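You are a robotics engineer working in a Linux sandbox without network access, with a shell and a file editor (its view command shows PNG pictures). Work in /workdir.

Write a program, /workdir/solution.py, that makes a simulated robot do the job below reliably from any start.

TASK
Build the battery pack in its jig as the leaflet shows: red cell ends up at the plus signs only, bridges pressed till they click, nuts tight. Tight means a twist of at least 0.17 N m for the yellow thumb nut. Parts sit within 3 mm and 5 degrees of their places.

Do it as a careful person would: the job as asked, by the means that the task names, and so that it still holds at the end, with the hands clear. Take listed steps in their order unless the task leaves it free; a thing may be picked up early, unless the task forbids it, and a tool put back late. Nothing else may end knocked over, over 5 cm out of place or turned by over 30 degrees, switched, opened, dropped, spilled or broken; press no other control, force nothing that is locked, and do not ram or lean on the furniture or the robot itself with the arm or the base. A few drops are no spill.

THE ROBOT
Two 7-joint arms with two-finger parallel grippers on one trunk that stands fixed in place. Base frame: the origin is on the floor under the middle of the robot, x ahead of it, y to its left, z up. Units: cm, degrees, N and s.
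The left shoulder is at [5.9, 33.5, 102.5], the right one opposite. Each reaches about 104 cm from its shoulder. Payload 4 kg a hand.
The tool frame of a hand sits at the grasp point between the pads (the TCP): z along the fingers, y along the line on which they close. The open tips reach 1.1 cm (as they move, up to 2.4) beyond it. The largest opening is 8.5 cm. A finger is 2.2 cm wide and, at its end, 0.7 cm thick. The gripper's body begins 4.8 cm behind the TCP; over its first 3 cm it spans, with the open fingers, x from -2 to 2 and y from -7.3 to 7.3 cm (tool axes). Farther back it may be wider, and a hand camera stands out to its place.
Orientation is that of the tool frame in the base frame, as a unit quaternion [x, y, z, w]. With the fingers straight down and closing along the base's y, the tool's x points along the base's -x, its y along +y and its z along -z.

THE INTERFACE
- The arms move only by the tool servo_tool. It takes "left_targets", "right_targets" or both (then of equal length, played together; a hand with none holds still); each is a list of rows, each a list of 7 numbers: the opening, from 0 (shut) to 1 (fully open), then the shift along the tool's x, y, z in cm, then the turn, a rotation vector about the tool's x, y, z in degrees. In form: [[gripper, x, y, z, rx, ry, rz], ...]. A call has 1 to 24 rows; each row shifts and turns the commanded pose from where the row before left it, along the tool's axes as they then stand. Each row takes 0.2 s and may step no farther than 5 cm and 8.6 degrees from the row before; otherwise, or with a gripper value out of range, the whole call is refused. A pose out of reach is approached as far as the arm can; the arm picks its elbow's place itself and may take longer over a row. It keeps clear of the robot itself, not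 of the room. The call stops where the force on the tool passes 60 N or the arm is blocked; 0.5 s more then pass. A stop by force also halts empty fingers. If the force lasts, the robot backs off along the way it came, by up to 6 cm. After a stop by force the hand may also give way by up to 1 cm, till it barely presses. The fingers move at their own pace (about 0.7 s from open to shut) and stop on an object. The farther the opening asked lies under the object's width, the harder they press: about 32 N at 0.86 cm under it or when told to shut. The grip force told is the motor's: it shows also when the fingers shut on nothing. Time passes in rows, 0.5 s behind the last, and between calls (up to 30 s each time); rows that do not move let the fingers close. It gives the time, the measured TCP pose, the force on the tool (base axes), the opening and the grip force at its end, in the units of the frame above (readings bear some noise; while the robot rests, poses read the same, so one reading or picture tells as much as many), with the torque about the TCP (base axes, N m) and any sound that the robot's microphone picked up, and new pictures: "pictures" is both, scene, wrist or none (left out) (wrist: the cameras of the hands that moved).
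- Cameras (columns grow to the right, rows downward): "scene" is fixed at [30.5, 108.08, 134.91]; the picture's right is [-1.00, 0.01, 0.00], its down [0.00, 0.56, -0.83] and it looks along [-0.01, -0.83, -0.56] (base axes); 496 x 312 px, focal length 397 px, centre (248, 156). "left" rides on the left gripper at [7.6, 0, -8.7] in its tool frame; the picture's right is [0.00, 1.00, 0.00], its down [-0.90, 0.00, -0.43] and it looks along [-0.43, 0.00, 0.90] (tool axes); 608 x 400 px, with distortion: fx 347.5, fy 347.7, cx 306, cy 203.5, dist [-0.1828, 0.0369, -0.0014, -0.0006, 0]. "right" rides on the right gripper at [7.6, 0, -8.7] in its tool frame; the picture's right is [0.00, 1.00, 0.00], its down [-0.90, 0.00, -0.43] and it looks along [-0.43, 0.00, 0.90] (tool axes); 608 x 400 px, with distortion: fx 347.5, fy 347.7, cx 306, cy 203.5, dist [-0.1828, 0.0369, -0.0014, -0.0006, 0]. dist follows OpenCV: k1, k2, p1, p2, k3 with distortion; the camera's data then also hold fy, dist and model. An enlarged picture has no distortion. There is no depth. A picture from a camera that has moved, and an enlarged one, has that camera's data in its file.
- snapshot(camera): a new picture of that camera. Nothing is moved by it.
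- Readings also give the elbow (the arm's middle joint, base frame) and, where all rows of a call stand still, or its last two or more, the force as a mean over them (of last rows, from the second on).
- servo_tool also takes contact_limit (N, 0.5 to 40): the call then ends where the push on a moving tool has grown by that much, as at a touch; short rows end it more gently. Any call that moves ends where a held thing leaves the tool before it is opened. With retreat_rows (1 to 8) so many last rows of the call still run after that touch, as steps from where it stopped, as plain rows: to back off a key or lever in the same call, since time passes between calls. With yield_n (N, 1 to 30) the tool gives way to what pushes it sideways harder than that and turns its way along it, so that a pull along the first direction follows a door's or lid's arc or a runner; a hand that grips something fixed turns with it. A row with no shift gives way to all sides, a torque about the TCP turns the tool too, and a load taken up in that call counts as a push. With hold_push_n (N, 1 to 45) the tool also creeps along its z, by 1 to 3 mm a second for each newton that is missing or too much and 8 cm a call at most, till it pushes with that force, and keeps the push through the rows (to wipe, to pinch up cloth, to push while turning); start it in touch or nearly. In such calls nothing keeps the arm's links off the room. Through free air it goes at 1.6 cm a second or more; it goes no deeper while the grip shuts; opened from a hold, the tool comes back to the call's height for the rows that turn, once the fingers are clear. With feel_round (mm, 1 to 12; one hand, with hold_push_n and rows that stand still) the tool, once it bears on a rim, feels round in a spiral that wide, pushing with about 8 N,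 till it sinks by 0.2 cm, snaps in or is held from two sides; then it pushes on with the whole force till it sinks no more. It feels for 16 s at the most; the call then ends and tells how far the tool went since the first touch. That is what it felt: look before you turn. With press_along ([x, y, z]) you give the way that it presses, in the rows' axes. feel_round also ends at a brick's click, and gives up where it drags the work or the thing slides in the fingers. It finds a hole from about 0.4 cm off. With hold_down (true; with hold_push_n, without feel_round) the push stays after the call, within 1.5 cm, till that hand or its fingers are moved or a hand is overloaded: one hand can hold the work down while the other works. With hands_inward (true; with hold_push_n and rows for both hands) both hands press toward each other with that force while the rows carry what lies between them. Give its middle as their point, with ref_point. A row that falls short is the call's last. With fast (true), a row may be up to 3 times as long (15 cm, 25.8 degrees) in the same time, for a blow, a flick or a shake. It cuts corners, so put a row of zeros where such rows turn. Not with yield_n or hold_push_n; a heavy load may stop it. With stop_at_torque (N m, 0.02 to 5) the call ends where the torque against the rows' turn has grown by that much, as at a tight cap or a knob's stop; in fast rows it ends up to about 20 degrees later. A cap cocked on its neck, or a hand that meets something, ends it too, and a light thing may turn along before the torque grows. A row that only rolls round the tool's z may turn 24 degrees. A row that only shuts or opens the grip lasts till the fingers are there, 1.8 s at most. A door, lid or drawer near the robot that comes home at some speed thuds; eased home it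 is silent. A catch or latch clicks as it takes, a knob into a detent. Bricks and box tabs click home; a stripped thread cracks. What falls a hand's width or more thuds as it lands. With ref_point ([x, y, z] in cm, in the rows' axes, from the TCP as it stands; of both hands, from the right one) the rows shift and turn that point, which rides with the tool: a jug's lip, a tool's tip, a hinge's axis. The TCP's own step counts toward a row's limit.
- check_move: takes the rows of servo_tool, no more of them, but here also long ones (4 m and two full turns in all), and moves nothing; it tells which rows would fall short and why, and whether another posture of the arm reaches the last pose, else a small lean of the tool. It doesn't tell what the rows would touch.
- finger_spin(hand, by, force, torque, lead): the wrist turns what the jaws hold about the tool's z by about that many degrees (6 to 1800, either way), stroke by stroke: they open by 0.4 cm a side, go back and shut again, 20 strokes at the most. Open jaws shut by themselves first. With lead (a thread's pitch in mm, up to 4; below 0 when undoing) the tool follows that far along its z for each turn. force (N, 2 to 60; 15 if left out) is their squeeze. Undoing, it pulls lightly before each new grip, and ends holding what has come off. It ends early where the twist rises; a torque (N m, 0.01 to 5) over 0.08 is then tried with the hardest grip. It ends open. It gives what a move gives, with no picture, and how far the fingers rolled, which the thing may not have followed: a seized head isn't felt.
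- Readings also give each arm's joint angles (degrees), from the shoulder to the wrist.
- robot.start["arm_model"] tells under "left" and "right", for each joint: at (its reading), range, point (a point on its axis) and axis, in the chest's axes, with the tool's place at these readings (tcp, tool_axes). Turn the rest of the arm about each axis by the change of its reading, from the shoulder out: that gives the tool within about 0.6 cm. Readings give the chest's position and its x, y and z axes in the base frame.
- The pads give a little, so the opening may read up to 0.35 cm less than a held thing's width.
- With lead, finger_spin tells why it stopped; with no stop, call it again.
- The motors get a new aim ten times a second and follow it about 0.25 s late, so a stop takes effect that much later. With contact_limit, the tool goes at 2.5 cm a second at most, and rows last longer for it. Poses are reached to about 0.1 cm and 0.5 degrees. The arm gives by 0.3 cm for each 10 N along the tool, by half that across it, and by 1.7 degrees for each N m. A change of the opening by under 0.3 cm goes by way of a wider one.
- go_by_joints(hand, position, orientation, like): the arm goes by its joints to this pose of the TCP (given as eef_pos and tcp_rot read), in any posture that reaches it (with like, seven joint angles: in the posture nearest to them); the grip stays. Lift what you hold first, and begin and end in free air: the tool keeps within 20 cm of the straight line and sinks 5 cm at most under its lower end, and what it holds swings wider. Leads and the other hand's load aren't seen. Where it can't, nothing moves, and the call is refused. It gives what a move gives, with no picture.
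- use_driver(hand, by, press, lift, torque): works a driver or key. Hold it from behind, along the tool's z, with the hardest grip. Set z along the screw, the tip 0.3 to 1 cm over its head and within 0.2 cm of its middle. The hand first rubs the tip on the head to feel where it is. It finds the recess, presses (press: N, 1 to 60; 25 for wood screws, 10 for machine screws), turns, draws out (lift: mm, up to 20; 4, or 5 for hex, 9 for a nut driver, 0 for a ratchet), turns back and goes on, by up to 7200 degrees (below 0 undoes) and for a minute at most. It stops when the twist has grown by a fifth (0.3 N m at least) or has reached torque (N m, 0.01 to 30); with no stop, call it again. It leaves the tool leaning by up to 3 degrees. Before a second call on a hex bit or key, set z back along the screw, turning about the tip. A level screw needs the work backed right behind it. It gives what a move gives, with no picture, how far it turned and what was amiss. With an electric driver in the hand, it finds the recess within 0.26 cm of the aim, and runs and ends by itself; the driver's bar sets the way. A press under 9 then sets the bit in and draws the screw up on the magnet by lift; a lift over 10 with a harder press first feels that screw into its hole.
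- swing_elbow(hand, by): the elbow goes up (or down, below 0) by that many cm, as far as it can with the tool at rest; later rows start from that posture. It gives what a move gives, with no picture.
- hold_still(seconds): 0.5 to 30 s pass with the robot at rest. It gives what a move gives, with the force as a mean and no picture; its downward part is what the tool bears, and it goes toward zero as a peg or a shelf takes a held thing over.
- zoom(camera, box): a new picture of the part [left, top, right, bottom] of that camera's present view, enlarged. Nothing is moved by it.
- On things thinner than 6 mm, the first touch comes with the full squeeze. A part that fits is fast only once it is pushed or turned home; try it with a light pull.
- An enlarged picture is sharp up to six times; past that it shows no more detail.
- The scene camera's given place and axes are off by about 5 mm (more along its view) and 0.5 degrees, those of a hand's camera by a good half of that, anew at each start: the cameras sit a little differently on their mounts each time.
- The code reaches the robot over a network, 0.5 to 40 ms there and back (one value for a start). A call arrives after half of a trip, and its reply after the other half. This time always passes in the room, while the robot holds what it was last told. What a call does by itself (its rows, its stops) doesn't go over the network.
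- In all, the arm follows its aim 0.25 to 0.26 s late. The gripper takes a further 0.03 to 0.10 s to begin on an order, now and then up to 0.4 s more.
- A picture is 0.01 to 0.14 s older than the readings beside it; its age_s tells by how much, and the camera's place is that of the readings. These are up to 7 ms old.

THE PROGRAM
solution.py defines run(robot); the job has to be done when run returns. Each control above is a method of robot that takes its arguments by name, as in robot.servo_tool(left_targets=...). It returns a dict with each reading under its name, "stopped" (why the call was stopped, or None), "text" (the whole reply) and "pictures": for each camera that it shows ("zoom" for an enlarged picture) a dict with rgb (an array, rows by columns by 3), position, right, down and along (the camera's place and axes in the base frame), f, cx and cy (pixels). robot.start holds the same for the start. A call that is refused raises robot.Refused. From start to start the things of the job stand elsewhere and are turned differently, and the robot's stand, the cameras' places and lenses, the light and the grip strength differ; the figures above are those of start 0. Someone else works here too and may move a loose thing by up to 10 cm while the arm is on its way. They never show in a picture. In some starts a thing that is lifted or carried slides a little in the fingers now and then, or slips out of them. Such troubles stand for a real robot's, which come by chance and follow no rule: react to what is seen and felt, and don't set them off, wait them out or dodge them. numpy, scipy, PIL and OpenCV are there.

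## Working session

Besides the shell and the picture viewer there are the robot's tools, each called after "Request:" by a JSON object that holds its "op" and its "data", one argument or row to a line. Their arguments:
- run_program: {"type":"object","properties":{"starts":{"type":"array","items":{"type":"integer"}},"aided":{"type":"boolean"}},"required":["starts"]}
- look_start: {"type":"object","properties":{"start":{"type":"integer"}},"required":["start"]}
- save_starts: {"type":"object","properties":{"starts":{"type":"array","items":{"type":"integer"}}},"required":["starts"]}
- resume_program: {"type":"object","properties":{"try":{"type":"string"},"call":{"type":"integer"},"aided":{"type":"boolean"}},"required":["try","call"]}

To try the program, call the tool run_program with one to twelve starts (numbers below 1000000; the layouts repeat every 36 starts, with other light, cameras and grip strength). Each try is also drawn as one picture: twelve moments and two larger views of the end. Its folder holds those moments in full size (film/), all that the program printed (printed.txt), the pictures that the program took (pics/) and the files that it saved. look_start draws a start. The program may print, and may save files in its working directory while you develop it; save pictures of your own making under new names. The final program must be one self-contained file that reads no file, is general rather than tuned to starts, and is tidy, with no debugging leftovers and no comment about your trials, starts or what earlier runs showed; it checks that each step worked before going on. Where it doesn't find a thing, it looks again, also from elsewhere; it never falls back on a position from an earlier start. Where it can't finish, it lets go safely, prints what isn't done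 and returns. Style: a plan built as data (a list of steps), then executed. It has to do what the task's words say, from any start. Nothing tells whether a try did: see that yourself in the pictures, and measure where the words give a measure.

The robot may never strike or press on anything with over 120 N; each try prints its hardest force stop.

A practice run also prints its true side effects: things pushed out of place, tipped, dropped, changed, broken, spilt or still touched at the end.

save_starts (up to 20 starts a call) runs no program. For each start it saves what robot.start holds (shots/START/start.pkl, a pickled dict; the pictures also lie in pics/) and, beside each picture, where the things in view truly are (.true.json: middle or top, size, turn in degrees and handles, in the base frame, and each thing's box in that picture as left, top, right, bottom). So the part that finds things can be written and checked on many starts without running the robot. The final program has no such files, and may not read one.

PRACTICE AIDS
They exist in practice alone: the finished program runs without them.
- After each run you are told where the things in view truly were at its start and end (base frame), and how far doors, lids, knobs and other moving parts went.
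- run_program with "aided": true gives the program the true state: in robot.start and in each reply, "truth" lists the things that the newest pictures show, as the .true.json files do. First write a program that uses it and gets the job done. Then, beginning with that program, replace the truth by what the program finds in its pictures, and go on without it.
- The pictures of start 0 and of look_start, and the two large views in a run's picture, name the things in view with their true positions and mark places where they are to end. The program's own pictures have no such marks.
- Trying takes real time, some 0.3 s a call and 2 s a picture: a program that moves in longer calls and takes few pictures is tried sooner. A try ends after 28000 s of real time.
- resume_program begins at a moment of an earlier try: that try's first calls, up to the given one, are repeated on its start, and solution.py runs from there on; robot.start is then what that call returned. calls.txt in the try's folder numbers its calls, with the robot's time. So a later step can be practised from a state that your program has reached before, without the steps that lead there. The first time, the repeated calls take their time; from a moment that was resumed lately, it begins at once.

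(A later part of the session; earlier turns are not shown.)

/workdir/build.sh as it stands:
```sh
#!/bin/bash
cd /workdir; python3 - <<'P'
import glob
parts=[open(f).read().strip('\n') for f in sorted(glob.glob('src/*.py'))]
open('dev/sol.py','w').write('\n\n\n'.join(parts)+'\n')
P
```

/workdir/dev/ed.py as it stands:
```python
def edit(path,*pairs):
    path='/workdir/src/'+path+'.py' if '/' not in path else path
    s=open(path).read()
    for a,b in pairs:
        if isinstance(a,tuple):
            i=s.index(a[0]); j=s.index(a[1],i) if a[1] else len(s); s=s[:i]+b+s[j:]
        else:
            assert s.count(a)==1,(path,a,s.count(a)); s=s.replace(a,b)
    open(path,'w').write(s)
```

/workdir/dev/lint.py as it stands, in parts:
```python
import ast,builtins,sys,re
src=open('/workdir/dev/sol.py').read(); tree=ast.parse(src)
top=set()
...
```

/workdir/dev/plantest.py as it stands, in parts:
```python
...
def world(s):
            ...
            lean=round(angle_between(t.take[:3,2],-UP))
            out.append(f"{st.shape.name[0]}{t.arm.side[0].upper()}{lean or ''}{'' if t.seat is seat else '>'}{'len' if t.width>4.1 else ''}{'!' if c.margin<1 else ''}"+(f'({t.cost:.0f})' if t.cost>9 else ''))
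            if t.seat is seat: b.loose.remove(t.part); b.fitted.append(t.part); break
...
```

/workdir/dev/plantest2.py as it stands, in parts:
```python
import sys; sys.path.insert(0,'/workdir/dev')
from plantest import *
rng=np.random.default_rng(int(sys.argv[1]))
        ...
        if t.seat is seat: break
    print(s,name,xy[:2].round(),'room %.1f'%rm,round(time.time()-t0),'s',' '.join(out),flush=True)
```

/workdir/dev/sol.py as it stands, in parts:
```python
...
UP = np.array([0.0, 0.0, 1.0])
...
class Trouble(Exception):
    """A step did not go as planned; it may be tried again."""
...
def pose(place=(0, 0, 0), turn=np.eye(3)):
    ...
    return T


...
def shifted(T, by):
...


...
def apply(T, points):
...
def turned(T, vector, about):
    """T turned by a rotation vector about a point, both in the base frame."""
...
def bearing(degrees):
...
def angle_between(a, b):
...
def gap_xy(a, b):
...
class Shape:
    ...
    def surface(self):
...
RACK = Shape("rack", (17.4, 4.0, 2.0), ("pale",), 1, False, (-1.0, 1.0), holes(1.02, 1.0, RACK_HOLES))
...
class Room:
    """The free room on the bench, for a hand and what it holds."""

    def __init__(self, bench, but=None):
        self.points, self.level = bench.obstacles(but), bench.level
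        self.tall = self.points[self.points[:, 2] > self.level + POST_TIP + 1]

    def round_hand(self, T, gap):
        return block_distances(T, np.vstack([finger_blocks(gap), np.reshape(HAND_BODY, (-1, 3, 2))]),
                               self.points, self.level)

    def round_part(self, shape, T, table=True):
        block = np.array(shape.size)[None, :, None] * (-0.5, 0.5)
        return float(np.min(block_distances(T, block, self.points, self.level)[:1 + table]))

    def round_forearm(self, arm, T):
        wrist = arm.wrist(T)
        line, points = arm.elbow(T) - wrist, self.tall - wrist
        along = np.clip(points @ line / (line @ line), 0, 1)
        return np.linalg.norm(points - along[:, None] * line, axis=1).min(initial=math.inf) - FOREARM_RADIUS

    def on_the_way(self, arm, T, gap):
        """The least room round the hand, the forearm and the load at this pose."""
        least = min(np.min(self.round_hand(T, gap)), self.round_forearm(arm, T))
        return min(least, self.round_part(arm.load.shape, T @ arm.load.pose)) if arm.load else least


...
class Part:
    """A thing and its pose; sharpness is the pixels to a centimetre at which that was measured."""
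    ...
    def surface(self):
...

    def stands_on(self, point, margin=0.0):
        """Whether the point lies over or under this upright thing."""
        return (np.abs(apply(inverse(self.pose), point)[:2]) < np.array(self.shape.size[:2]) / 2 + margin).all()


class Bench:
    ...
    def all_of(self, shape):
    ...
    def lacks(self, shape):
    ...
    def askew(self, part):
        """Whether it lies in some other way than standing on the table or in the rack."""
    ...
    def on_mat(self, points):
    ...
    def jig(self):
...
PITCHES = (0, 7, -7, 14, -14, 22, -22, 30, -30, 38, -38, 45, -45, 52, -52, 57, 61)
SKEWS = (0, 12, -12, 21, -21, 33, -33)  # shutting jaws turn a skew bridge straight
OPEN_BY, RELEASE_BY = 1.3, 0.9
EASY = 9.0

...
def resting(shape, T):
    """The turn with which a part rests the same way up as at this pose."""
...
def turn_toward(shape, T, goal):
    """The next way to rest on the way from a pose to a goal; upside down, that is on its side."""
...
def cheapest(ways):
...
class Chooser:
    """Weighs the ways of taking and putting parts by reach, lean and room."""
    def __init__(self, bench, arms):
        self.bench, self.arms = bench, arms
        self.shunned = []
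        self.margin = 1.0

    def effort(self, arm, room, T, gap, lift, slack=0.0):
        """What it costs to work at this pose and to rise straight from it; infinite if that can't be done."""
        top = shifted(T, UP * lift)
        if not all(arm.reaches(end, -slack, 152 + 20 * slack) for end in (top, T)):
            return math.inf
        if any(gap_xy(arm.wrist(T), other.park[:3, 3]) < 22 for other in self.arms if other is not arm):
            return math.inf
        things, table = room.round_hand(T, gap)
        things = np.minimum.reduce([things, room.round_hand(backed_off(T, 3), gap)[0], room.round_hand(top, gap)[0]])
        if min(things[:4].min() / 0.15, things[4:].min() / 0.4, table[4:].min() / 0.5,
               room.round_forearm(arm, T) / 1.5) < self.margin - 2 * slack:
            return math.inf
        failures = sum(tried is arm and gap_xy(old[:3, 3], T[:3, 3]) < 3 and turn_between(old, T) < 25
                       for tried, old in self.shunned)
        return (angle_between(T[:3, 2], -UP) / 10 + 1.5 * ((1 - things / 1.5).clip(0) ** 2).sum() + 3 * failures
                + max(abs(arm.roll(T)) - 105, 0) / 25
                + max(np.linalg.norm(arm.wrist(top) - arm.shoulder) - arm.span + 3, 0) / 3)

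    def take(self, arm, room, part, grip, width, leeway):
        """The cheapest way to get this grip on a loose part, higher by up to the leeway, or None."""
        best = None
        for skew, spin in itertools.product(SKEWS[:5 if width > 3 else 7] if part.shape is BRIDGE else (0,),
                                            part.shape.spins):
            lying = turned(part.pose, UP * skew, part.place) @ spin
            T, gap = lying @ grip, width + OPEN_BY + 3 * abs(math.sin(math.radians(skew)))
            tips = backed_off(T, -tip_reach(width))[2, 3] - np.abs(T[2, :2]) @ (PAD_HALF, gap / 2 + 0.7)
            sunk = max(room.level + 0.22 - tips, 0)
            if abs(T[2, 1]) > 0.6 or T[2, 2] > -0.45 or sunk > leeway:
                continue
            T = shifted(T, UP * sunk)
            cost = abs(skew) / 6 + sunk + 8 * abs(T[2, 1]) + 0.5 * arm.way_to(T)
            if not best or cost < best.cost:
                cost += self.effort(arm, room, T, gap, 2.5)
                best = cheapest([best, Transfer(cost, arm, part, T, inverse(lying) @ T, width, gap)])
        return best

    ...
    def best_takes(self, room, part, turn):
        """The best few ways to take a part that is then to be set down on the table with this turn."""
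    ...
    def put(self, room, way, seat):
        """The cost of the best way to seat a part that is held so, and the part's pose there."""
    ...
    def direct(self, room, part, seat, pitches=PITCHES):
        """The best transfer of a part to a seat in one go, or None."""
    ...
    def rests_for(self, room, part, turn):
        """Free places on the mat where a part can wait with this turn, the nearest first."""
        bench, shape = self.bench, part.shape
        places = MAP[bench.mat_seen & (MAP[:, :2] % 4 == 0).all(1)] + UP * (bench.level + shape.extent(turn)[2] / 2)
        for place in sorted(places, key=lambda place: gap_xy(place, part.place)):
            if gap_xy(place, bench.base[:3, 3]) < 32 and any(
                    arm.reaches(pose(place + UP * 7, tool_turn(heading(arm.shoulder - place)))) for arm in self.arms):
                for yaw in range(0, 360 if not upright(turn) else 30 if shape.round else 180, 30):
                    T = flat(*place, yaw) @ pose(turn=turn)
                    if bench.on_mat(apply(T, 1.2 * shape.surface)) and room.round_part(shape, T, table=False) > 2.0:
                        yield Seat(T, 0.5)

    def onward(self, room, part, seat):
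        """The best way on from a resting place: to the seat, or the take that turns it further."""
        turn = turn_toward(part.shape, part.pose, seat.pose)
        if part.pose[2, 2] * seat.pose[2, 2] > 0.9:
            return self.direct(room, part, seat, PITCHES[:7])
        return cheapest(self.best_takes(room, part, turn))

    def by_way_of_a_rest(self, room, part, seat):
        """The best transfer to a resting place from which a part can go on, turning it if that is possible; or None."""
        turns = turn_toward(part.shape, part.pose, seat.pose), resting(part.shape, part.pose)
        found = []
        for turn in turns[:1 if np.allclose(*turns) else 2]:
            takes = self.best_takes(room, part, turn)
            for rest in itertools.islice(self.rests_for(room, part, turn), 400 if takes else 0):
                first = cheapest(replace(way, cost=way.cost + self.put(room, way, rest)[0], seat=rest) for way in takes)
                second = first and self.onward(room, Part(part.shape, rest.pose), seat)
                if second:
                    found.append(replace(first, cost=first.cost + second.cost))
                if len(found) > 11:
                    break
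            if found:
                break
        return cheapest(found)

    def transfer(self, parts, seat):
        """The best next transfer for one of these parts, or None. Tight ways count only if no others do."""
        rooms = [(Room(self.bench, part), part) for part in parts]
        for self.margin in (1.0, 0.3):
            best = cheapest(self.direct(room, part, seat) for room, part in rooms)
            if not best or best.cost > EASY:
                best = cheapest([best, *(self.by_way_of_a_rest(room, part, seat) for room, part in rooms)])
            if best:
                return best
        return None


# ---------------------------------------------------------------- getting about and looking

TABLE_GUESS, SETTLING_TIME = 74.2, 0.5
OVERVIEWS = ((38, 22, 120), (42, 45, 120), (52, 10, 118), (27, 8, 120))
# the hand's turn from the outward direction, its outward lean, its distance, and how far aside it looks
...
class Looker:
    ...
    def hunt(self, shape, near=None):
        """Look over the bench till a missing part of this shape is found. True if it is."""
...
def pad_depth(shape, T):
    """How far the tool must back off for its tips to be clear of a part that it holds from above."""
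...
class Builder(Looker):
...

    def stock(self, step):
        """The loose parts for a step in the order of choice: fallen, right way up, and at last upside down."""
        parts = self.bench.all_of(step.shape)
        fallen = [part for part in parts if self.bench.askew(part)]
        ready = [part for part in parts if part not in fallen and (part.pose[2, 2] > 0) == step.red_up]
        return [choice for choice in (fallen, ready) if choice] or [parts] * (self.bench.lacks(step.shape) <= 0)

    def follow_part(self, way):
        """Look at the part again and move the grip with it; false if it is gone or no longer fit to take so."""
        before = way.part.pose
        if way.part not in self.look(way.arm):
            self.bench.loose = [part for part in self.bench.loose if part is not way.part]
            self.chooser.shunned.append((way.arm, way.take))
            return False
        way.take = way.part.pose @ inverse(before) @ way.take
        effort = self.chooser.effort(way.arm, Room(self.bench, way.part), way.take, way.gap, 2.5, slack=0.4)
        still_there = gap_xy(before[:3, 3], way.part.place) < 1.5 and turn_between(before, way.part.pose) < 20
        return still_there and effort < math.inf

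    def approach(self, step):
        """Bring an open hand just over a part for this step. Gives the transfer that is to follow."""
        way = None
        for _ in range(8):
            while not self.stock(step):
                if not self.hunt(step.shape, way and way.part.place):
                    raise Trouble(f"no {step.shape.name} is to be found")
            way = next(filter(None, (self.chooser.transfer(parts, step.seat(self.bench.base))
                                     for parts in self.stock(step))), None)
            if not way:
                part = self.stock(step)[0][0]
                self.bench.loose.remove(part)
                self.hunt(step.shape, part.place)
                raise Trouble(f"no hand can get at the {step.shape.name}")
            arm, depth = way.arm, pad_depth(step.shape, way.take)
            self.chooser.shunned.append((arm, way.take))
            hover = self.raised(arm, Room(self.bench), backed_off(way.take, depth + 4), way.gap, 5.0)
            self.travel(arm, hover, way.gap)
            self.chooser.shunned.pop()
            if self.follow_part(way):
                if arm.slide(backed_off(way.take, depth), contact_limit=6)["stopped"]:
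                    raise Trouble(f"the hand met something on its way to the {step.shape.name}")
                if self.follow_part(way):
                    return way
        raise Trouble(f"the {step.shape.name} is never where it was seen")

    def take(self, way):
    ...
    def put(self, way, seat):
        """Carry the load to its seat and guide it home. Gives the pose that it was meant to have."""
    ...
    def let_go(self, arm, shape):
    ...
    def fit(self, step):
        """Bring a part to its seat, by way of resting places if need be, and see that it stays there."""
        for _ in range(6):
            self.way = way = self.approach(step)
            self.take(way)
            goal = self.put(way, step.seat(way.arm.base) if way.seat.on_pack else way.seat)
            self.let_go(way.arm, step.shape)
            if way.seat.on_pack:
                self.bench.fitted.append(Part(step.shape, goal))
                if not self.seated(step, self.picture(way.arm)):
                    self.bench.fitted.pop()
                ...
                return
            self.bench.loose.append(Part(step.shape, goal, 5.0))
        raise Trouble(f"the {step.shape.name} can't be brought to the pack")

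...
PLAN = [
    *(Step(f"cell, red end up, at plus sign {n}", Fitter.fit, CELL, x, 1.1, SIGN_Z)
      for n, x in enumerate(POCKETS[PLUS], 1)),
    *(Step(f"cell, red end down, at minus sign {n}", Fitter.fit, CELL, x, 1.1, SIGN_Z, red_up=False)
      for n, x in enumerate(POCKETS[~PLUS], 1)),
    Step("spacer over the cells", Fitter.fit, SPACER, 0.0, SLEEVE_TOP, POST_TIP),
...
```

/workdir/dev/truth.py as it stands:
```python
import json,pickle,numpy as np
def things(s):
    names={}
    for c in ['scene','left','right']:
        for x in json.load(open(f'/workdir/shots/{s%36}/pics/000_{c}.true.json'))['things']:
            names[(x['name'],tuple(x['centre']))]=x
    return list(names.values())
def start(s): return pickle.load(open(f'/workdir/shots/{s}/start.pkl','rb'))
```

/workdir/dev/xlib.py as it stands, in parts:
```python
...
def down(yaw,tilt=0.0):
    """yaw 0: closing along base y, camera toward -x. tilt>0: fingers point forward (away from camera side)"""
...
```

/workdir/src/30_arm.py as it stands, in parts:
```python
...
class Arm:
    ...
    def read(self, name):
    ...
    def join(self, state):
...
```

Request:
{"op": "run_program", "data": {
  "starts": [89,90,91,93,94,95,96,98,99,100,101,102]
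}}

```text
start 89: the program ran to its end; ended at 718 s after 455 calls; force stops 0; side effects: none; picture: runs/022_start89/film.png
truly, at the start (base frame, cm): purple cell middle [63.0, 23.2, 77.4], turned 60.0 degrees; purple cell middle [68.2, 22.3, 77.8], turned -135.0 degrees; purple cell middle [55.4, 7.5, 77.4], turned 17.0 degrees; purple cell middle [64.3, 18.3, 77.8], turned -135.0 degrees; purple cell middle [63.9, 10.7, 77.4], turned 40.0 degrees; purple cell middle [62.3, 16.3, 77.8], turned -135.0 degrees; cell spacer middle [42.0, 5.5, 74.7], turned -150.0 degrees; pack hood middle [47.3, -3.6, 75.1], turned -139.0 degrees; link bridge middle [72.2, 17.9, 74.9], turned 79.0 degrees; link bridge middle [74.0, 8.3, 74.9], turned -110.0 degrees; link bridge middle [79.1, 12.2, 74.9], turned -47.0 degrees; yellow thumb nut middle [51.8, -15.5, 74.9], turned 129.0 degrees; yellow thumb nut middle [49.9, -11.1, 74.9], turned -142.0 degrees; pack base middle [61.5, -2.8, 79.9], turned -135.0 degrees; leaflet middle [81.9, -22.6, 87.5], turned -126.0 degrees
truly, at the end (base frame, cm): cell spacer middle [61.6, -2.8, 81.7], turned -135.0 degrees; pack hood middle [61.5, -2.7, 83.1], turned -135.0 degrees; yellow thumb nut middle [67.2, 2.7, 84.7], turned 133.0 degrees; yellow thumb nut middle [55.9, -8.4, 84.7], turned -169.0 degrees
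The pack is built.

start 90: the program ran to its end; ended at 746 s after 485 calls; force stops 0; side effects: none; picture: runs/022_start90/film.png
truly, at the start (base frame, cm): purple cell middle [63.7, 28.4, 77.4], turned 98.0 degrees; purple cell middle [71.8, 25.8, 77.8], turned -135.0 degrees; purple cell middle [51.8, 10.6, 77.4], turned 141.0 degrees; purple cell middle [67.8, 21.8, 77.8], turned -135.0 degrees; purple cell middle [59.8, 11.6, 77.4], turned -156.0 degrees; purple cell middle [65.8, 19.9, 77.8], turned -135.0 degrees; cell spacer middle [41.3, 1.0, 74.7], turned -123.0 degrees; pack hood middle [53.0, -2.6, 75.1], turned -138.0 degrees; link bridge middle [67.0, 13.1, 74.9], turned -32.0 degrees; link bridge middle [75.6, 17.6, 74.9], turned -153.0 degrees; link bridge middle [88.7, 18.5, 74.7], turned -155.0 degrees; yellow thumb nut middle [61.6, -13.8, 74.9], turned 48.0 degrees; yellow thumb nut middle [53.9, -17.3, 74.9], turned -162.0 degrees; pack base middle [65.1, 0.7, 79.9], turned -135.0 degrees
truly, at the end (base frame, cm): cell spacer middle [65.1, 0.7, 81.7], turned -135.0 degrees; pack hood middle [65.0, 0.7, 83.1], turned -135.0 degrees; yellow thumb nut middle [59.4, -4.9, 84.7], turned 37.0 degrees; yellow thumb nut middle [70.7, 6.2, 84.7], turned -163.0 degrees
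Trouble: the cell slipped out of the fingers.
The pack is built.

start 91: the program ran to its end; ended at 733 s after 475 calls; force stops 0; side effects: none; picture: runs/022_start91/film.png
truly, at the start (base frame, cm): purple cell middle [72.6, 10.2, 77.4], turned 28.0 degrees; purple cell middle [68.2, 22.3, 77.8], turned -135.0 degrees; purple cell middle [59.7, 3.9, 77.4], turned 130.0 degrees; purple cell middle [64.3, 18.3, 77.8], turned -135.0 degrees; purple cell middle [60.7, 8.7, 77.4], turned -150.0 degrees; purple cell middle [62.3, 16.3, 77.8], turned -135.0 degrees; cell spacer middle [39.6, 3.1, 74.7], turned -144.0 degrees; pack hood middle [47.0, -3.0, 75.1], turned -123.0 degrees; link bridge middle [76.9, 19.9, 74.9], turned -161.0 degrees; link bridge middle [80.6, 14.7, 74.9], turned -178.0 degrees; link bridge middle [83.3, 0.3, 74.9], turned -113.0 degrees; yellow thumb nut middle [65.2, -19.2, 74.9], turned 134.0 degrees; yellow thumb nut middle [71.4, -12.1, 74.9], turned 25.0 degrees; pack base middle [61.5, -2.8, 79.9], turned -135.0 degrees; leaflet middle [81.2, -23.9, 87.5], turned -140.0 degrees
truly, at the end (base frame, cm): purple cell middle [57.4, -6.9, 78.5], turned -165.0 degrees; cell spacer middle [61.5, -2.9, 81.7], turned -135.0 degrees; pack hood middle [61.5, -2.8, 83.1], turned -135.0 degrees; yellow thumb nut middle [55.9, -8.4, 84.7], turned 122.0 degrees; yellow thumb nut middle [67.1, 2.7, 84.7], turned 23.0 degrees
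The pack is built.

start 93: the program ran to its end; ended at 442 s after 306 calls; force stops 0; side effects: none; picture: runs/022_start93/film.png
truly, at the start (base frame, cm): purple cell middle [83.0, 19.9, 77.4], turned 38.0 degrees; purple cell middle [71.8, 25.8, 77.8], turned -135.0 degrees; purple cell middle [50.8, 13.1, 77.4], turned -111.0 degrees; purple cell middle [67.8, 21.8, 77.8], turned -135.0 degrees; purple cell middle [57.0, 20.6, 77.4], turned 98.0 degrees; purple cell middle [65.8, 19.9, 77.8], turned -135.0 degrees; cell spacer middle [38.2, 2.8, 74.7], turned -130.0 degrees; pack hood middle [49.1, 0.5, 75.1], turned -133.0 degrees; link bridge middle [76.5, 18.8, 74.9], turned 70.0 degrees; link bridge middle [70.7, 15.8, 74.9], turned -117.0 degrees; link bridge middle [82.4, 14.1, 74.9], turned 113.0 degrees; yellow thumb nut middle [50.6, -8.5, 74.9], turned -45.0 degrees; yellow thumb nut middle [49.8, -15.9, 74.9], turned -126.0 degrees; leaflet middle [73.0, -13.5, 87.5], turned -133.0 degrees; pack base middle [65.1, 0.7, 79.9], turned -135.0 degrees
truly, at the end (base frame, cm): purple cell middle [62.6, -1.7, 78.5], turned 83.0 degrees; purple cell middle [61.0, -3.3, 78.5], turned -165.0 degrees; purple cell middle [65.9, 1.5, 78.5], turned -111.0 degrees; purple cell middle [64.2, -0.1, 78.5], turned -151.0 degrees; purple cell middle [69.2, 4.8, 78.5], turned 159.0 degrees; purple cell middle [67.5, 3.2, 78.5], turned -135.0 degrees; cell spacer middle [44.4, 3.8, 74.7], turned -133.0 degrees; pack hood middle [49.1, 0.5, 75.1], turned -133.0 degrees; link bridge middle [76.5, 18.8, 74.9], turned 70.0 degrees; link bridge middle [70.7, 15.8, 74.9], turned -117.0 degrees; link bridge middle [82.4, 14.1, 74.9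], turned 113.0 degrees; yellow thumb nut middle [50.6, -8.5, 74.9], turned -45.0 degrees; yellow thumb nut middle [49.8, -15.9, 74.9], turned -126.0 degrees
Trouble: no hand can get at the spacer.
Trouble: no hand can get at the spacer.
Trouble: no hand can get at the spacer.
Trouble: no hand can get at the spacer.
Trouble: no hand can get at the spacer.
Trouble: no hand can get at the spacer.
Not done: spacer over the cells; bridge 1 clicked in; bridge 2 clicked in; bridge 3 clicked in; hood over the bridges; thumb nut 1 on and tight; thumb nut 2 on and tight.

start 94: the program ran to its end; ended at 778 s after 496 calls; force stops 0; side effects: none; picture: runs/022_start94/film.png
truly, at the start (base frame, cm): purple cell middle [57.5, 25.6, 77.4], turned -76.0 degrees; purple cell middle [68.2, 22.3, 77.8], turned -135.0 degrees; purple cell middle [55.9, 14.3, 77.4], turned 180.0 degrees; purple cell middle [64.3, 18.3, 77.8], turned -135.0 degrees; purple cell middle [44.4, 12.8, 77.4], turned 169.0 degrees; purple cell middle [62.3, 16.3, 77.8], turned -135.0 degrees; cell spacer middle [38.0, 2.3, 74.7], turned -128.0 degrees; pack hood middle [46.8, -5.9, 75.1], turned 28.0 degrees; link bridge middle [68.6, 13.8, 74.9], turned -1.0 degrees; link bridge middle [76.4, 3.3, 74.9], turned -143.0 degrees; link bridge middle [86.9, 15.9, 74.7], turned -122.0 degrees; yellow thumb nut middle [63.1, -12.0, 74.9], turned 128.0 degrees; yellow thumb nut middle [53.5, -15.1, 74.9], turned -5.0 degrees; pack base middle [61.5, -2.8, 79.9], turned -135.0 degrees; leaflet middle [80.3, -23.1, 87.5], turned -123.0 degrees
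truly, at the end (base frame, cm): cell spacer middle [61.6, -2.8, 81.7], turned -135.0 degrees; pack hood middle [61.6, -2.8, 83.1], turned 45.0 degrees; yellow thumb nut middle [55.9, -8.4, 84.7], turned 84.0 degrees; yellow thumb nut middle [67.1, 2.7, 84.7], turned -21.0 degrees
The pack is built.

start 95: the program ran to its end; ended at 859 s after 554 calls; force stops 0; side effects: none; picture: runs/022_start95/film.png
truly, at the start (base frame, cm): purple cell middle [64.6, 9.3, 77.4], turned -46.0 degrees; purple cell middle [68.2, 22.3, 77.8], turned -135.0 degrees; purple cell middle [55.9, 14.4, 77.4], turned 113.0 degrees; purple cell middle [64.3, 18.3, 77.8], turned -135.0 degrees; purple cell middle [47.9, 9.3, 77.4], turned 3.0 degrees; purple cell middle [62.3, 16.3, 77.8], turned -135.0 degrees; cell spacer middle [38.6, 0.1, 74.7], turned -162.0 degrees; pack hood middle [73.3, -6.4, 75.1], turned 36.0 degrees; link bridge middle [81.2, 17.4, 74.7], turned -47.0 degrees; link bridge middle [73.3, 10.3, 74.9], turned -98.0 degrees; link bridge middle [85.0, 8.4, 74.9], turned -145.0 degrees; yellow thumb nut middle [45.8, -13.6, 74.9], turned 55.0 degrees; yellow thumb nut middle [48.8, -24.6, 74.9], turned 85.0 degrees; pack base middle [61.5, -2.8, 79.9], turned -135.0 degrees; leaflet middle [80.2, -25.4, 87.5], turned -141.0 degrees
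truly, at the end (base frame, cm): purple cell middle [57.5, -6.9, 78.5], turned -166.0 degrees; cell spacer middle [61.6, -2.8, 81.7], turned -136.0 degrees; pack hood middle [61.5, -2.8, 83.1], turned 45.0 degrees; yellow thumb nut middle [67.2, 2.7, 84.7], turned 54.0 degrees; yellow thumb nut middle [55.9, -8.4, 84.7], turned 75.0 degrees
Trouble: the spacer slipped out of the fingers.
Trouble: the bridge slipped out of the fingers.
The pack is built.

start 96: the program ran to its end; ended at 773 s after 482 calls; force stops 0; side effects: none; picture: runs/022_start96/film.png
truly, at the start (base frame, cm): purple cell middle [74.5, 24.0, 77.2], turned 83.0 degrees; purple cell middle [68.2, 22.3, 77.8], turned -135.0 degrees; purple cell middle [56.6, 9.1, 77.4], turned 174.0 degrees; purple cell middle [64.3, 18.3, 77.8], turned -135.0 degrees; purple cell middle [55.8, 15.2, 77.4], turned 0.0 degrees; purple cell middle [62.3, 16.3, 77.8], turned -135.0 degrees; cell spacer middle [41.4, 5.3, 74.7], turned -126.0 degrees; pack hood middle [45.1, -6.7, 75.1], turned 59.0 degrees; link bridge middle [73.7, 16.7, 74.9], turned -111.0 degrees; link bridge middle [79.0, 1.8, 74.9], turned -101.0 degrees; link bridge middle [85.7, 10.6, 74.9], turned 91.0 degrees; yellow thumb nut middle [51.7, -14.9, 74.9], turned 6.0 degrees; yellow thumb nut middle [54.7, -29.0, 74.9], turned 94.0 degrees; pack base middle [61.5, -2.8, 79.9], turned -135.0 degrees; leaflet middle [78.4, -25.3, 87.5], turned -131.0 degrees
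truly, at the end (base frame, cm): purple cell middle [57.4, -7.0, 78.5], turned -166.0 degrees; cell spacer middle [61.5, -2.9, 81.7], turned -135.0 degrees; pack hood middle [61.5, -2.8, 83.1], turned 45.0 degrees; yellow thumb nut middle [67.1, 2.7, 84.7], turned -7.0 degrees; yellow thumb nut middle [55.9, -8.4, 84.7], turned 83.0 degrees
The pack is built.

start 98: the program ran to its end; ended at 771 s after 505 calls; force stops 0; side effects: none; picture: runs/022_start98/film.png
truly, at the start (base frame, cm): purple cell middle [58.4, 6.3, 77.4], turned -30.0 degrees; purple cell middle [37.5, 19.0, 77.8], turned -90.0 degrees; purple cell middle [31.0, 0.5, 77.4], turned 27.0 degrees; purple cell middle [37.5, 13.4, 77.8], turned -90.0 degrees; purple cell middle [28.5, 4.5, 77.4], turned -56.0 degrees; purple cell middle [37.5, 10.6, 77.8], turned -90.0 degrees; cell spacer middle [30.2, -16.3, 74.7], turned -85.0 degrees; pack hood middle [39.9, -12.9, 75.1], turned -98.0 degrees; link bridge middle [43.6, 24.4, 74.8], turned 8.0 degrees; link bridge middle [51.9, 17.4, 74.9], turned -43.0 degrees; link bridge middle [62.5, 14.1, 74.9], turned -29.0 degrees; yellow thumb nut middle [51.0, -24.9, 74.9], turned 170.0 degrees; yellow thumb nut middle [55.6, -19.5, 74.9], turned -54.0 degrees; pack base middle [50.5, -3.5, 79.9], turned -90.0 degrees; amplifier board middle [59.9, 50.5, 77.3], turned -90.0 degrees; leaflet middle [79.6, -1.2, 87.5], turned -83.0 degrees
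truly, at the end (base frame, cm): purple cell middle [50.6, 2.2, 78.5], turned -91.0 degrees; purple cell middle [50.5, -9.3, 78.5], turned -106.0 degrees; cell spacer middle [50.5, -3.5, 81.7], turned -91.0 degrees; pack hood middle [50.5, -3.5, 83.1], turned -91.0 degrees; link bridge middle [50.5, -8.1, 82.6], turned 89.0 degrees; yellow thumb nut middle [50.5, -11.4, 84.7], turned 151.0 degrees; yellow thumb nut middle [50.5, 4.4, 84.7], turned -53.0 degrees; blue speaker cell middle [57.9, 60.5, 75.7], turned -90.0 degrees; speaker shell middle [57.5, 82.0, 76.6], turned -90.0 degrees; parts board middle [62.0, 60.5, 74.9], turned -90.0 degrees; amplifier board middle [59.9, 50.5, 77.3], turned -90.0 degrees
Trouble: the bridge slipped out of the fingers.
The pack is built.

start 99: the program ran to its end; ended at 871 s after 539 calls; force stops 0; side effects: none; picture: runs/022_start99/film.png
truly, at the start (base frame, cm): purple cell middle [42.0, 26.5, 77.2], turned 78.0 degrees; purple cell middle [37.5, 19.0, 77.8], turned -90.0 degrees; purple cell middle [53.9, 12.2, 77.4], turned 42.0 degrees; purple cell middle [37.5, 13.4, 77.8], turned -90.0 degrees; purple cell middle [28.4, 0.1, 77.4], turned 91.0 degrees; purple cell middle [37.5, 10.6, 77.8], turned -90.0 degrees; cell spacer middle [30.1, -17.6, 74.7], turned 114.0 degrees; pack hood middle [39.8, -12.6, 75.1], turned -92.0 degrees; link bridge middle [49.4, 13.3, 74.9], turned -84.0 degrees; link bridge middle [58.7, 6.9, 74.9], turned -19.0 degrees; link bridge middle [53.9, 23.4, 74.9], turned -87.0 degrees; yellow thumb nut middle [59.4, -14.2, 74.9], turned 70.0 degrees; yellow thumb nut middle [61.8, -24.7, 74.9], turned 74.0 degrees; pack base middle [50.5, -3.5, 79.9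], turned -90.0 degrees; leaflet middle [80.0, -4.4, 87.5], turned -86.0 degrees
truly, at the end (base frame, cm): purple cell middle [50.5, -9.2, 78.5], turned -104.0 degrees; cell spacer middle [50.5, -3.5, 81.7], turned 90.0 degrees; pack hood middle [50.5, -3.5, 83.1], turned -91.0 degrees; yellow thumb nut middle [50.5, 4.5, 84.7], turned 60.0 degrees; yellow thumb nut middle [50.5, -11.3, 84.7], turned 64.0 degrees; blue speaker cell middle [57.9, 60.5, 75.7], turned -90.0 degrees; speaker shell middle [57.5, 82.0, 76.6], turned -90.0 degrees; parts board middle [62.0, 60.5, 74.9], turned -90.0 degrees
Trouble: the cell slipped out of the fingers.
Trouble: the cell slipped out of the fingers.
The pack is built.

start 100: the program ran to its end; ended at 751 s after 476 calls; force stops 0; side effects: none; picture: runs/022_start100/film.png
truly, at the start (base frame, cm): purple cell middle [72.1, 28.6, 77.2], turned 40.0 degrees; purple cell middle [68.2, 22.3, 77.8], turned -135.0 degrees; purple cell middle [49.6, 4.6, 77.4], turned -48.0 degrees; purple cell middle [64.3, 18.3, 77.8], turned -135.0 degrees; purple cell middle [59.4, 6.4, 77.4], turned 170.0 degrees; purple cell middle [62.3, 16.3, 77.8], turned -135.0 degrees; cell spacer middle [43.8, 8.5, 74.7], turned -146.0 degrees; pack hood middle [43.4, -7.3, 75.1], turned -131.0 degrees; link bridge middle [74.7, 14.8, 74.9], turned -150.0 degrees; link bridge middle [76.4, 9.4, 74.9], turned -110.0 degrees; link bridge middle [85.5, 2.7, 74.9], turned -148.0 degrees; yellow thumb nut middle [62.2, -12.4, 74.9], turned 113.0 degrees; yellow thumb nut middle [49.2, -13.9, 74.9], turned -54.0 degrees; leaflet middle [73.7, -21.9, 87.5], turned -129.0 degrees; pack base middle [61.5, -2.8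, 79.9], turned -135.0 degrees
truly, at the end (base frame, cm): purple cell middle [57.4, -6.9, 78.5], turned -165.0 degrees; cell spacer middle [61.5, -2.9, 81.7], turned -135.0 degrees; pack hood middle [61.5, -2.9, 83.1], turned -135.0 degrees; yellow thumb nut middle [55.9, -8.4, 84.7], turned 97.0 degrees; yellow thumb nut middle [67.1, 2.7, 84.7], turned -69.0 degrees
The pack is built.

start 101: the program ran to its end; ended at 826 s after 484 calls; force stops 0; side effects: none; picture: runs/022_start101/film.png
truly, at the start (base frame, cm): purple cell middle [72.2, 20.9, 77.2], turned -152.0 degrees; purple cell middle [68.2, 15.2, 77.8], turned -135.0 degrees; purple cell middle [66.7, 2.3, 77.4], turned -140.0 degrees; purple cell middle [64.3, 11.2, 77.8], turned -135.0 degrees; purple cell middle [61.8, -1.7, 77.4], turned -44.0 degrees; purple cell middle [62.3, 9.3, 77.8], turned -135.0 degrees; cell spacer middle [34.3, -9.4, 74.7], turned -132.0 degrees; pack hood middle [43.8, -10.9, 75.1], turned -145.0 degrees; link bridge middle [74.3, 13.0, 74.9], turned -32.0 degrees; link bridge middle [81.3, 9.2, 74.9], turned 62.0 degrees; link bridge middle [89.0, 4.6, 74.7], turned 69.0 degrees; yellow thumb nut middle [43.7, -21.4, 74.9], turned -73.0 degrees; yellow thumb nut middle [70.0, -14.2, 74.9], turned -87.0 degrees; pack base middle [61.5, -9.9, 79.9], turned -135.0 degrees; leaflet middle [77.0, -31.6, 87.5], turned -140.0 degrees
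truly, at the end (base frame, cm): purple cell middle [59.1, -12.3, 78.5], turned 117.0 degrees; purple cell middle [64.0, -7.4, 78.5], turned 167.0 degrees; purple cell middle [62.4, -9.0, 78.5], turned -141.0 degrees; purple cell middle [57.5, -13.9, 78.5], turned -151.0 degrees; purple cell middle [65.7, -5.8, 78.5], turned 79.0 degrees; purple cell middle [60.8, -10.7, 78.5], turned -136.0 degrees; cell spacer middle [61.6, -9.9, 81.7], turned -136.0 degrees; pack hood middle [61.5, -9.8, 83.1], turned -135.0 degrees; link bridge middle [64.9, -6.7, 82.6], turned -136.0 degrees; link bridge middle [61.6, -9.9, 82.6], turned 44.0 degrees; link bridge middle [58.3, -13.1, 82.6], turned 45.0 degrees; yellow thumb nut middle [55.9, -15.4, 84.7], turned -99.0 degrees; yellow thumb nut middle [67.2, -4.3, 84.7], turned -100.0 degrees
The pack is built.

start 102: the program ran to its end; ended at 784 s after 481 calls; force stops 0; side effects: none; picture: runs/022_start102/film.png
truly, at the start (base frame, cm): purple cell middle [72.7, 16.8, 77.4], turned -166.0 degrees; purple cell middle [68.2, 22.3, 77.8], turned -135.0 degrees; purple cell middle [58.2, 22.3, 77.4], turned -73.0 degrees; purple cell middle [64.3, 18.3, 77.8], turned -135.0 degrees; purple cell middle [54.3, 7.4, 77.4], turned -99.0 degrees; purple cell middle [62.3, 16.3, 77.8], turned -135.0 degrees; cell spacer middle [36.1, 0.1, 74.7], turned -114.0 degrees; pack hood middle [47.0, -5.0, 75.1], turned -124.0 degrees; link bridge middle [74.3, 23.7, 74.8], turned 139.0 degrees; link bridge middle [81.5, 3.2, 74.9], turned -159.0 degrees; link bridge middle [73.7, 7.2, 74.9], turned 40.0 degrees; yellow thumb nut middle [49.9, -16.2, 74.9], turned 50.0 degrees; yellow thumb nut middle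 [58.6, -18.4, 74.9], turned 32.0 degrees; leaflet middle [77.0, -24.0, 87.5], turned -126.0 degrees; pack base middle [61.5, -2.8, 79.9], turned -135.0 degrees
truly, at the end (base frame, cm): purple cell middle [57.5, -6.9, 78.5], turned -166.0 degrees; cell spacer middle [61.6, -2.8, 81.7], turned -135.0 degrees; pack hood middle [61.6, -2.8, 83.1], turned -135.0 degrees; yellow thumb nut middle [67.2, 2.7, 84.7], turned 23.0 degrees; yellow thumb nut middle [55.9, -8.4, 84.7], turned 15.0 degrees
The pack is built.
```

```bash
cd /workdir; cmp solution.py dev/final_v1.py; ls runs/022_start93 runs/022_start93/film; ls runs/022_start93/pics | tail -60 | tr '\n' ' '; sed -n 195,240p runs/022_start93/calls.txt | cut -c1-160
```

```text
runs/022_start93:
calls.txt
film
film.png
pics
printed.txt
solution.py

runs/022_start93/film:
00_0s.png
01_32s.png
02_52s.png
03_83s.png
04_105s.png
05_134s.png
06_164s.png
07_205s.png
08_244s.png
09_304s.png
10_356s.png
11_442s.png
236_left.json 236_left.png 239_left.json 239_left.png 243_left.json 243_left.png 246_left.json 246_left.png 249_left.json 249_left.png 255_left.json 255_left.png 258_left.json 258_left.png 261_left.json 261_left.png 264_left.json 264_left.png 267_left.json 267_left.png 273_left.json 273_left.png 276_left.json 276_left.png 279_left.json 279_left.png 283_left.json 283_left.png 286_left.json 286_left.png 291_left.json 291_left.png 294_left.json 294_left.png 298_left.json 298_left.png 301_left.json 301_left.png 304_left.json 304_left.png 309_left.json 309_left.png 313_left.json 313_left.png 316_left.json 316_left.png 319_left.json 319_left.png 322_left.json 322_left.png 327_left.json 327_left.png 331_left.json 331_left.png 334_left.json 334_left.png 337_left.json 337_left.png 340_left.json 340_left.png 195 282.2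 s hold_still
196 282.2 s snapshot
197 284.7 s servo_tool
198 285.7 s hold_still
199 285.7 s snapshot
200 288.7 s servo_tool
201 289.7 s hold_still
202 289.7 s snapshot
203 295.1 s servo_tool
204 296.1 s hold_still
205 296.1 s snapshot
206 300.0 s servo_tool
207 301.0 s hold_still
208 301.0 s snapshot
209 303.9 s servo_tool
210 304.9 s hold_still
211 304.9 s snapshot
212 307.5 s servo_tool
213 308.5 s hold_still
214 308.5 s snapshot
215 311.4 s servo_tool
216 312.4 s hold_still
217 312.4 s snapshot
218 313.5 s servo_tool
219 314.6 s servo_tool
220 319.5 s servo_tool
221 320.5 s hold_still
222 320.5 s snapshot
223 324.4 s servo_tool
224 325.4 s hold_still
225 325.4 s snapshot
226 328.3 s servo_tool
227 329.3 s hold_still
228 329.3 s snapshot
229 331.9 s servo_tool
230 332.9 s hold_still
231 332.9 s snapshot
232 335.8 s servo_tool
233 336.8 s hold_still
234 336.8 s snapshot
235 337.9 s servo_tool
236 339.0 s servo_tool
237 343.9 s servo_tool
238 344.9 s hold_still
239 344.9 s snapshot
240 348.9 s servo_tool
```

View /workdir/runs/022_start93/film.png

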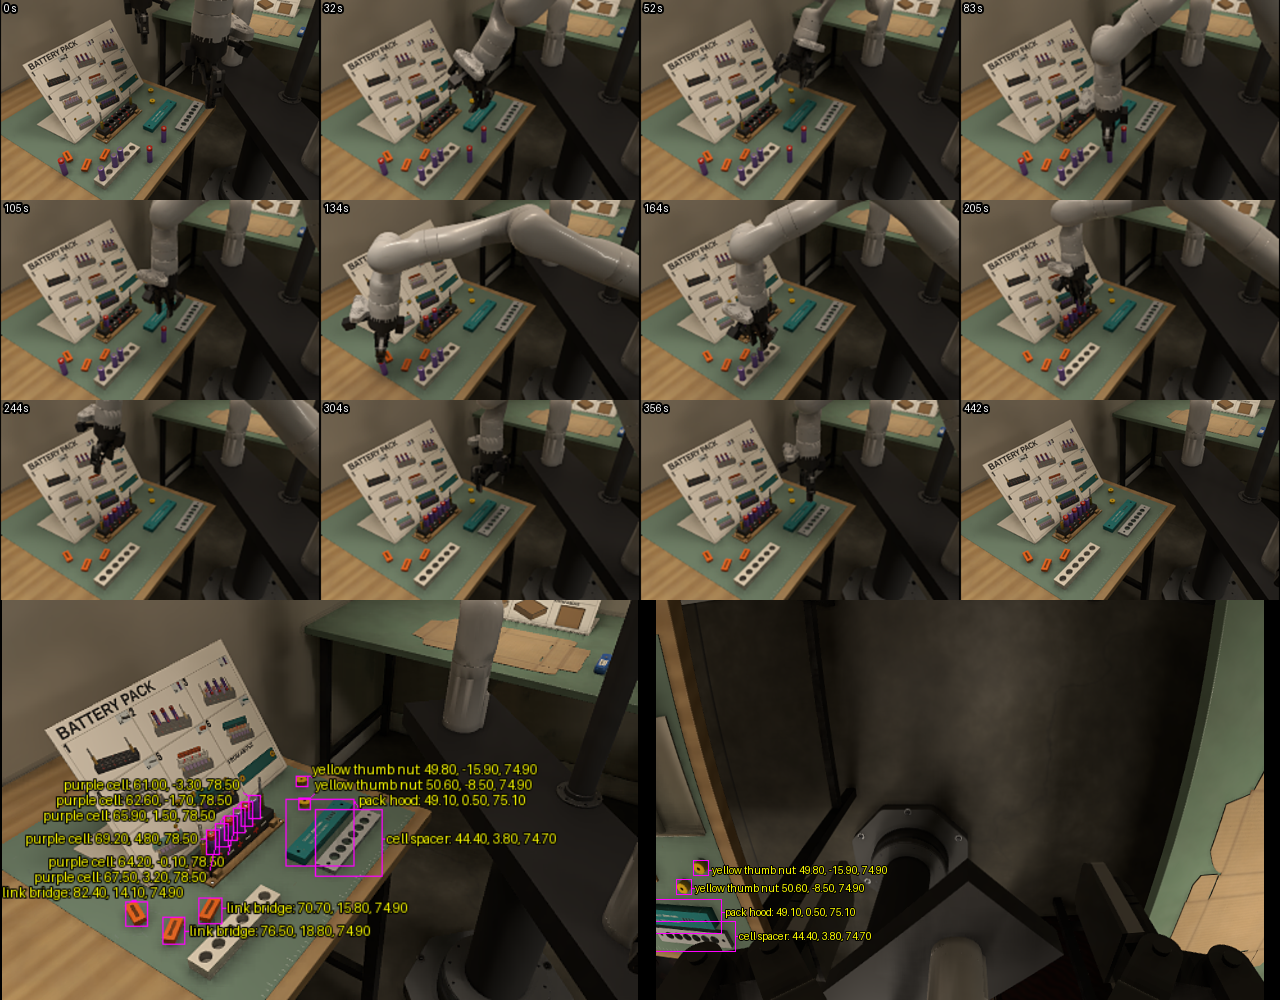

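```bash
cd /workdir && cat > /tmp/e.py <<'E'
import sys; sys.path.insert(0,'/workdir/dev')
from ed import edit
edit('32_hand',('''    """The free room on the bench, for a hand and what it holds."""

    def __init__(self, bench, but=None):''','''    """The free room on the bench, for a hand and what it holds; one part may be left out."""

    def __init__(self, bench, but=None):'''))
edit('50_bench',('''    def stands_on(''','''    def gap_to(self, other):
        return np.linalg.norm(self.surface()[:, None] - other.surface(), axis=2).min()

    def stands_on('''))
edit('60_choose',
("OPEN_BY, RELEASE_BY = 1.3, 0.9\n","OPEN_BY, BARELY_OPEN_BY, RELEASE_BY = 1.3, 0.6, 0.9\nELBOW_ROOM = 2.5\n"),
("        self.margin = 1.0\n","        self.tight = False\n"),
("< self.margin - 2 * slack:","< (0.3 if self.tight else 1.0) - 2 * slack:"),
("""            T, gap = lying @ grip, width + OPEN_BY + 3 * abs(math.sin(math.radians(skew)))
""","""            T = lying @ grip
            gap = width + (BARELY_OPEN_BY if self.tight else OPEN_BY) + 3 * abs(math.sin(math.radians(skew)))
"""),
("""                    if bench.on_mat(apply(T, 1.2 * shape.surface)) and room.round_part(shape, T, table=False) > 2.0:
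""","""                    if bench.on_mat(apply(T, 1.2 * shape.surface)) and room.round_part(shape, T, False) > ELBOW_ROOM:
"""),
(("    def onward(",None),'''    def onward(self, room, part, seat):
        """The best way on from a resting place: to the seat, or else a take that turns the part toward it."""
        if seat and part.pose[2, 2] * seat.pose[2, 2] > 0.9:
            return self.direct(room, part, seat, PITCHES[:7])
        return cheapest(self.best_takes(room, part, turn_toward(part.shape, part.pose, (seat or part).pose)))

    def by_way_of_a_rest(self, room, part, seat=None):
        """The best transfer to a resting place from which a part can go on, turning it if possible; or None."""
        turns = turn_toward(part.shape, part.pose, (seat or part).pose), resting(part.shape, part.pose)
        found = []
        for turn in turns[:1 if np.allclose(*turns) else 2]:
            takes = self.best_takes(room, part, turn)
            for rest in itertools.islice(self.rests_for(room, part, turn), 400 if takes else 0):
                first = cheapest(replace(way, cost=way.cost + self.put(room, way, rest)[0], seat=rest) for way in takes)
                second = first and self.onward(room, Part(part.shape, rest.pose), seat)
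                if second:
                    found.append(replace(first, cost=first.cost + second.cost))
                if len(found) > 11:
                    break
            if found:
                break
        return cheapest(found)

    def clearing(self, parts):
        """The best transfer that takes away a loose part which hems one of these in, or None."""
        return cheapest(self.by_way_of_a_rest(Room(self.bench, other), other) for other in self.bench.loose
                        if other not in parts and other.shape is not RACK
                        and min(map(other.gap_to, parts)) < ELBOW_ROOM - 0.1)

    def transfer(self, parts, seat):
        """The best next transfer that gets one of these parts toward a seat, or None. Tight ways come last."""
        rooms = [(Room(self.bench, part), part) for part in parts]
        for self.tight in (False, True):
            best = cheapest(self.direct(room, part, seat) for room, part in rooms)
            if not best or best.cost > EASY:
                best = cheapest([best, *(self.by_way_of_a_rest(room, part, seat) for room, part in rooms)])
            best = best or self.clearing(parts)
            if best:
                return best
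        return None
'''))
edit('80_building',
(("    def stock(","    def follow_part("),'''    def stock(self, step, near):
        """Find any missing parts for a step. Gives them in the order of choice: fallen, right way up, upside down."""
        while self.bench.lacks(step.shape) > 0:
            if not self.hunt(step.shape, near):
                raise Trouble(f"a {step.shape.name} is nowhere to be found")
        parts = self.bench.all_of(step.shape)
        fallen = [part for part in parts if self.bench.askew(part)]
        ready = [part for part in parts if part not in fallen and (part.pose[2, 2] > 0) == step.red_up]
        return [choice for choice in (fallen, ready) if choice] or [parts]

'''),
(("            while not self.stock(step):","            self.chooser.shunned.append((arm, way.take))\n            hover"),'''            stock, seat = self.stock(step, way and way.part.place), step.seat(self.bench.base)
            way = next(filter(None, (self.chooser.transfer(parts, seat) for parts in stock)), None)
            if not way:
                self.bench.loose.remove(stock[0][0])
                self.hunt(step.shape, stock[0][0].place)
                raise Trouble(f"no hand can get at the {step.shape.name}")
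            arm, depth = way.arm, pad_depth(way.part.shape, way.take)
'''),
('''"the hand met something on its way to the {step.shape.name}"''','''"the hand met something on its way to the {way.part.shape.name}"'''),
("            self.let_go(way.arm, step.shape)\n","            self.let_go(way.arm, way.part.shape)\n"),
("            self.bench.loose.append(Part(step.shape, goal, 5.0))\n","            self.bench.loose.append(Part(way.part.shape, goal, 5.0))\n"))
for f in ('plantest','plantest2'):
    s=open(f'/workdir/dev/{f}.py').read().replace("c.margin<1","c.tight"); open(f'/workdir/dev/{f}.py','w').write(s)
E
python3 /tmp/e.py && ./build.sh && python3 dev/lint.py; grep -n margin src/6*.py src/8*.py
cat > dev/movetest.py <<'E'
"""random shifts of the targeted part: does the planner find a way?"""
import sys; sys.path.insert(0,'/workdir/dev')
from plantest import *
rng=np.random.default_rng(int(sys.argv[1])); n=bad=0; t00=time.time()
while time.time()-t00<float(sys.argv[2]):
    s=int(rng.integers(36)); i=int(rng.choice([0,1,2,6,6,7,8,9,10,10,11,12]))
    b,arms=world(s); c=Chooser(b,arms); out=[]; t0=time.time()
    def pick(st):
        seat=st.seat(b.base); ps=[p for p in b.all_of(st.shape) if p.pose[2,2]*seat.pose[2,2]>0]
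        return min(ps,key=lambda p:min(gap_xy(p.place,a.shoulder) for a in arms)) if ps else None
    try:
      for st in PLAN[:i]:
        p=pick(st); b.loose.remove(p); p.pose=st.seat(b.base).pose; b.fitted.append(p)
    except ValueError: continue
    st=PLAN[i]; seat=st.seat(b.base); p=pick(st)
    if p is None: continue
    for _ in range(60):
        T=shifted(turned(p.pose,UP*rng.uniform(-20,20),p.place),bearing(rng.uniform(0,360))*rng.uniform(3,10))
        rm=Room(b,p).round_part(st.shape,T,table=False)
        if 1.0<rm<2.6: break
    else: continue
    p.pose=T; xy=T[:2,3].round(); ok=False
    for leg in range(6):
        t=c.transfer([p],seat)
        if not t: out.append('**NONE '); break
        P=c.put(Room(b,t.part),t,t.seat)[1]
        t.part.pose=P; t.arm.aim=P@t.grip
        out.append(f"{t.part.shape.name[0]}{t.arm.side[0].upper()}{round(angle_between(t.take[:3,2],-UP))}{'' if t.seat is seat else '>'}{'len' if t.width>4.1 else ''}{'!' if c.tight else ''}"+(f'({t.cost:.0f})' if t.cost>9 else ''))
        if t.seat is seat: ok=True; break
    n+=1; bad+=not ok
    if not ok or any(o[0]!=st.shape.name[0] or '!' in o for o in out):
        near=min([q for q in b.loose+b.fitted+[b.jig()] if q is not p],key=Part(p.shape,T).gap_to)
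        print(s,i,st.shape.name,xy,'room %.1f'%rm,near.shape.name,round(time.time()-t0),'s',' '.join(out),flush=True)
print(bad,'of',n)
E
(python3 dev/movetest.py 1 400 > /tmp/p1.txt 2>&1 & python3 dev/movetest.py 2 400 > /tmp/p2.txt 2>&1; wait); cat /tmp/p1.txt /tmp/p2.txt
```

```text
UNDEFINED top x
UNDEFINED top y
UNDEFINED top angle
UNDEFINED top z
unknown attrs set()
long lines []
10 10 hood [38. 33.] room 1.7 rack 8 s **NONE 
16 6 spacer [40. -2.] room 1.2 hood 3 s sL38>!(16) sL0
19 11 nut [ 73. -25.] room 2.5 nut 3 s **NONE 
8 8 bridge [81. -1.] room 2.1 jig 5 s bL52>len!(25) bR0
34 12 nut [ 65. -31.] room 1.0 jig 3 s **NONE 
34 10 hood [58. 20.] room 1.0 rack 1 s **NONE 
8 9 bridge [ 99. -10.] room 2.3 jig 0 s **NONE 
28 9 bridge [84. -1.] room 2.4 jig 1 s **NONE 
23 10 hood [ 65. -10.] room 1.2 jig 6 s **NONE 
25 9 bridge [94. -3.] room 1.2 jig 1 s **NONE 
25 9 bridge [94. -4.] room 1.4 jig 0 s **NONE 
6 6 spacer [40. -6.] room 1.4 hood 2 s hR0> sR0
20 10 hood [54. -2.] room 1.1 jig 9 s **NONE 
5 9 bridge [95. -1.] room 1.3 jig 0 s **NONE 
6 9 bridge [87. -9.] room 1.8 jig 1 s **NONE 
12 of 534
0 6 spacer [29. 14.] room 1.9 hood 6 s hL0> sL0
5 7 bridge [78. -1.] room 2.0 jig 8 s bL38>!(18) bR0
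13 9 bridge [87. -5.] room 1.4 jig 1 s **NONE 
27 10 hood [44. -9.] room 1.2 jig 11 s hR38>!(16) hR0
4 10 hood [57. -4.] room 1.0 jig 9 s **NONE 
25 9 bridge [97.  3.] room 1.1 jig 0 s **NONE 
15 9 bridge [65. -0.] room 1.6 jig 3 s **NONE 
23 10 hood [66. -9.] room 1.6 jig 6 s **NONE 
19 12 nut [ 76. -21.] room 1.4 jig 2 s **NONE 
19 10 hood [52. -1.] room 1.6 jig 10 s hL45>!(20) hL0
6 9 bridge [86. -7.] room 1.5 jig 1 s **NONE 
1 9 bridge [88.  2.] room 1.2 jig 1 s **NONE 
8 of 489
```

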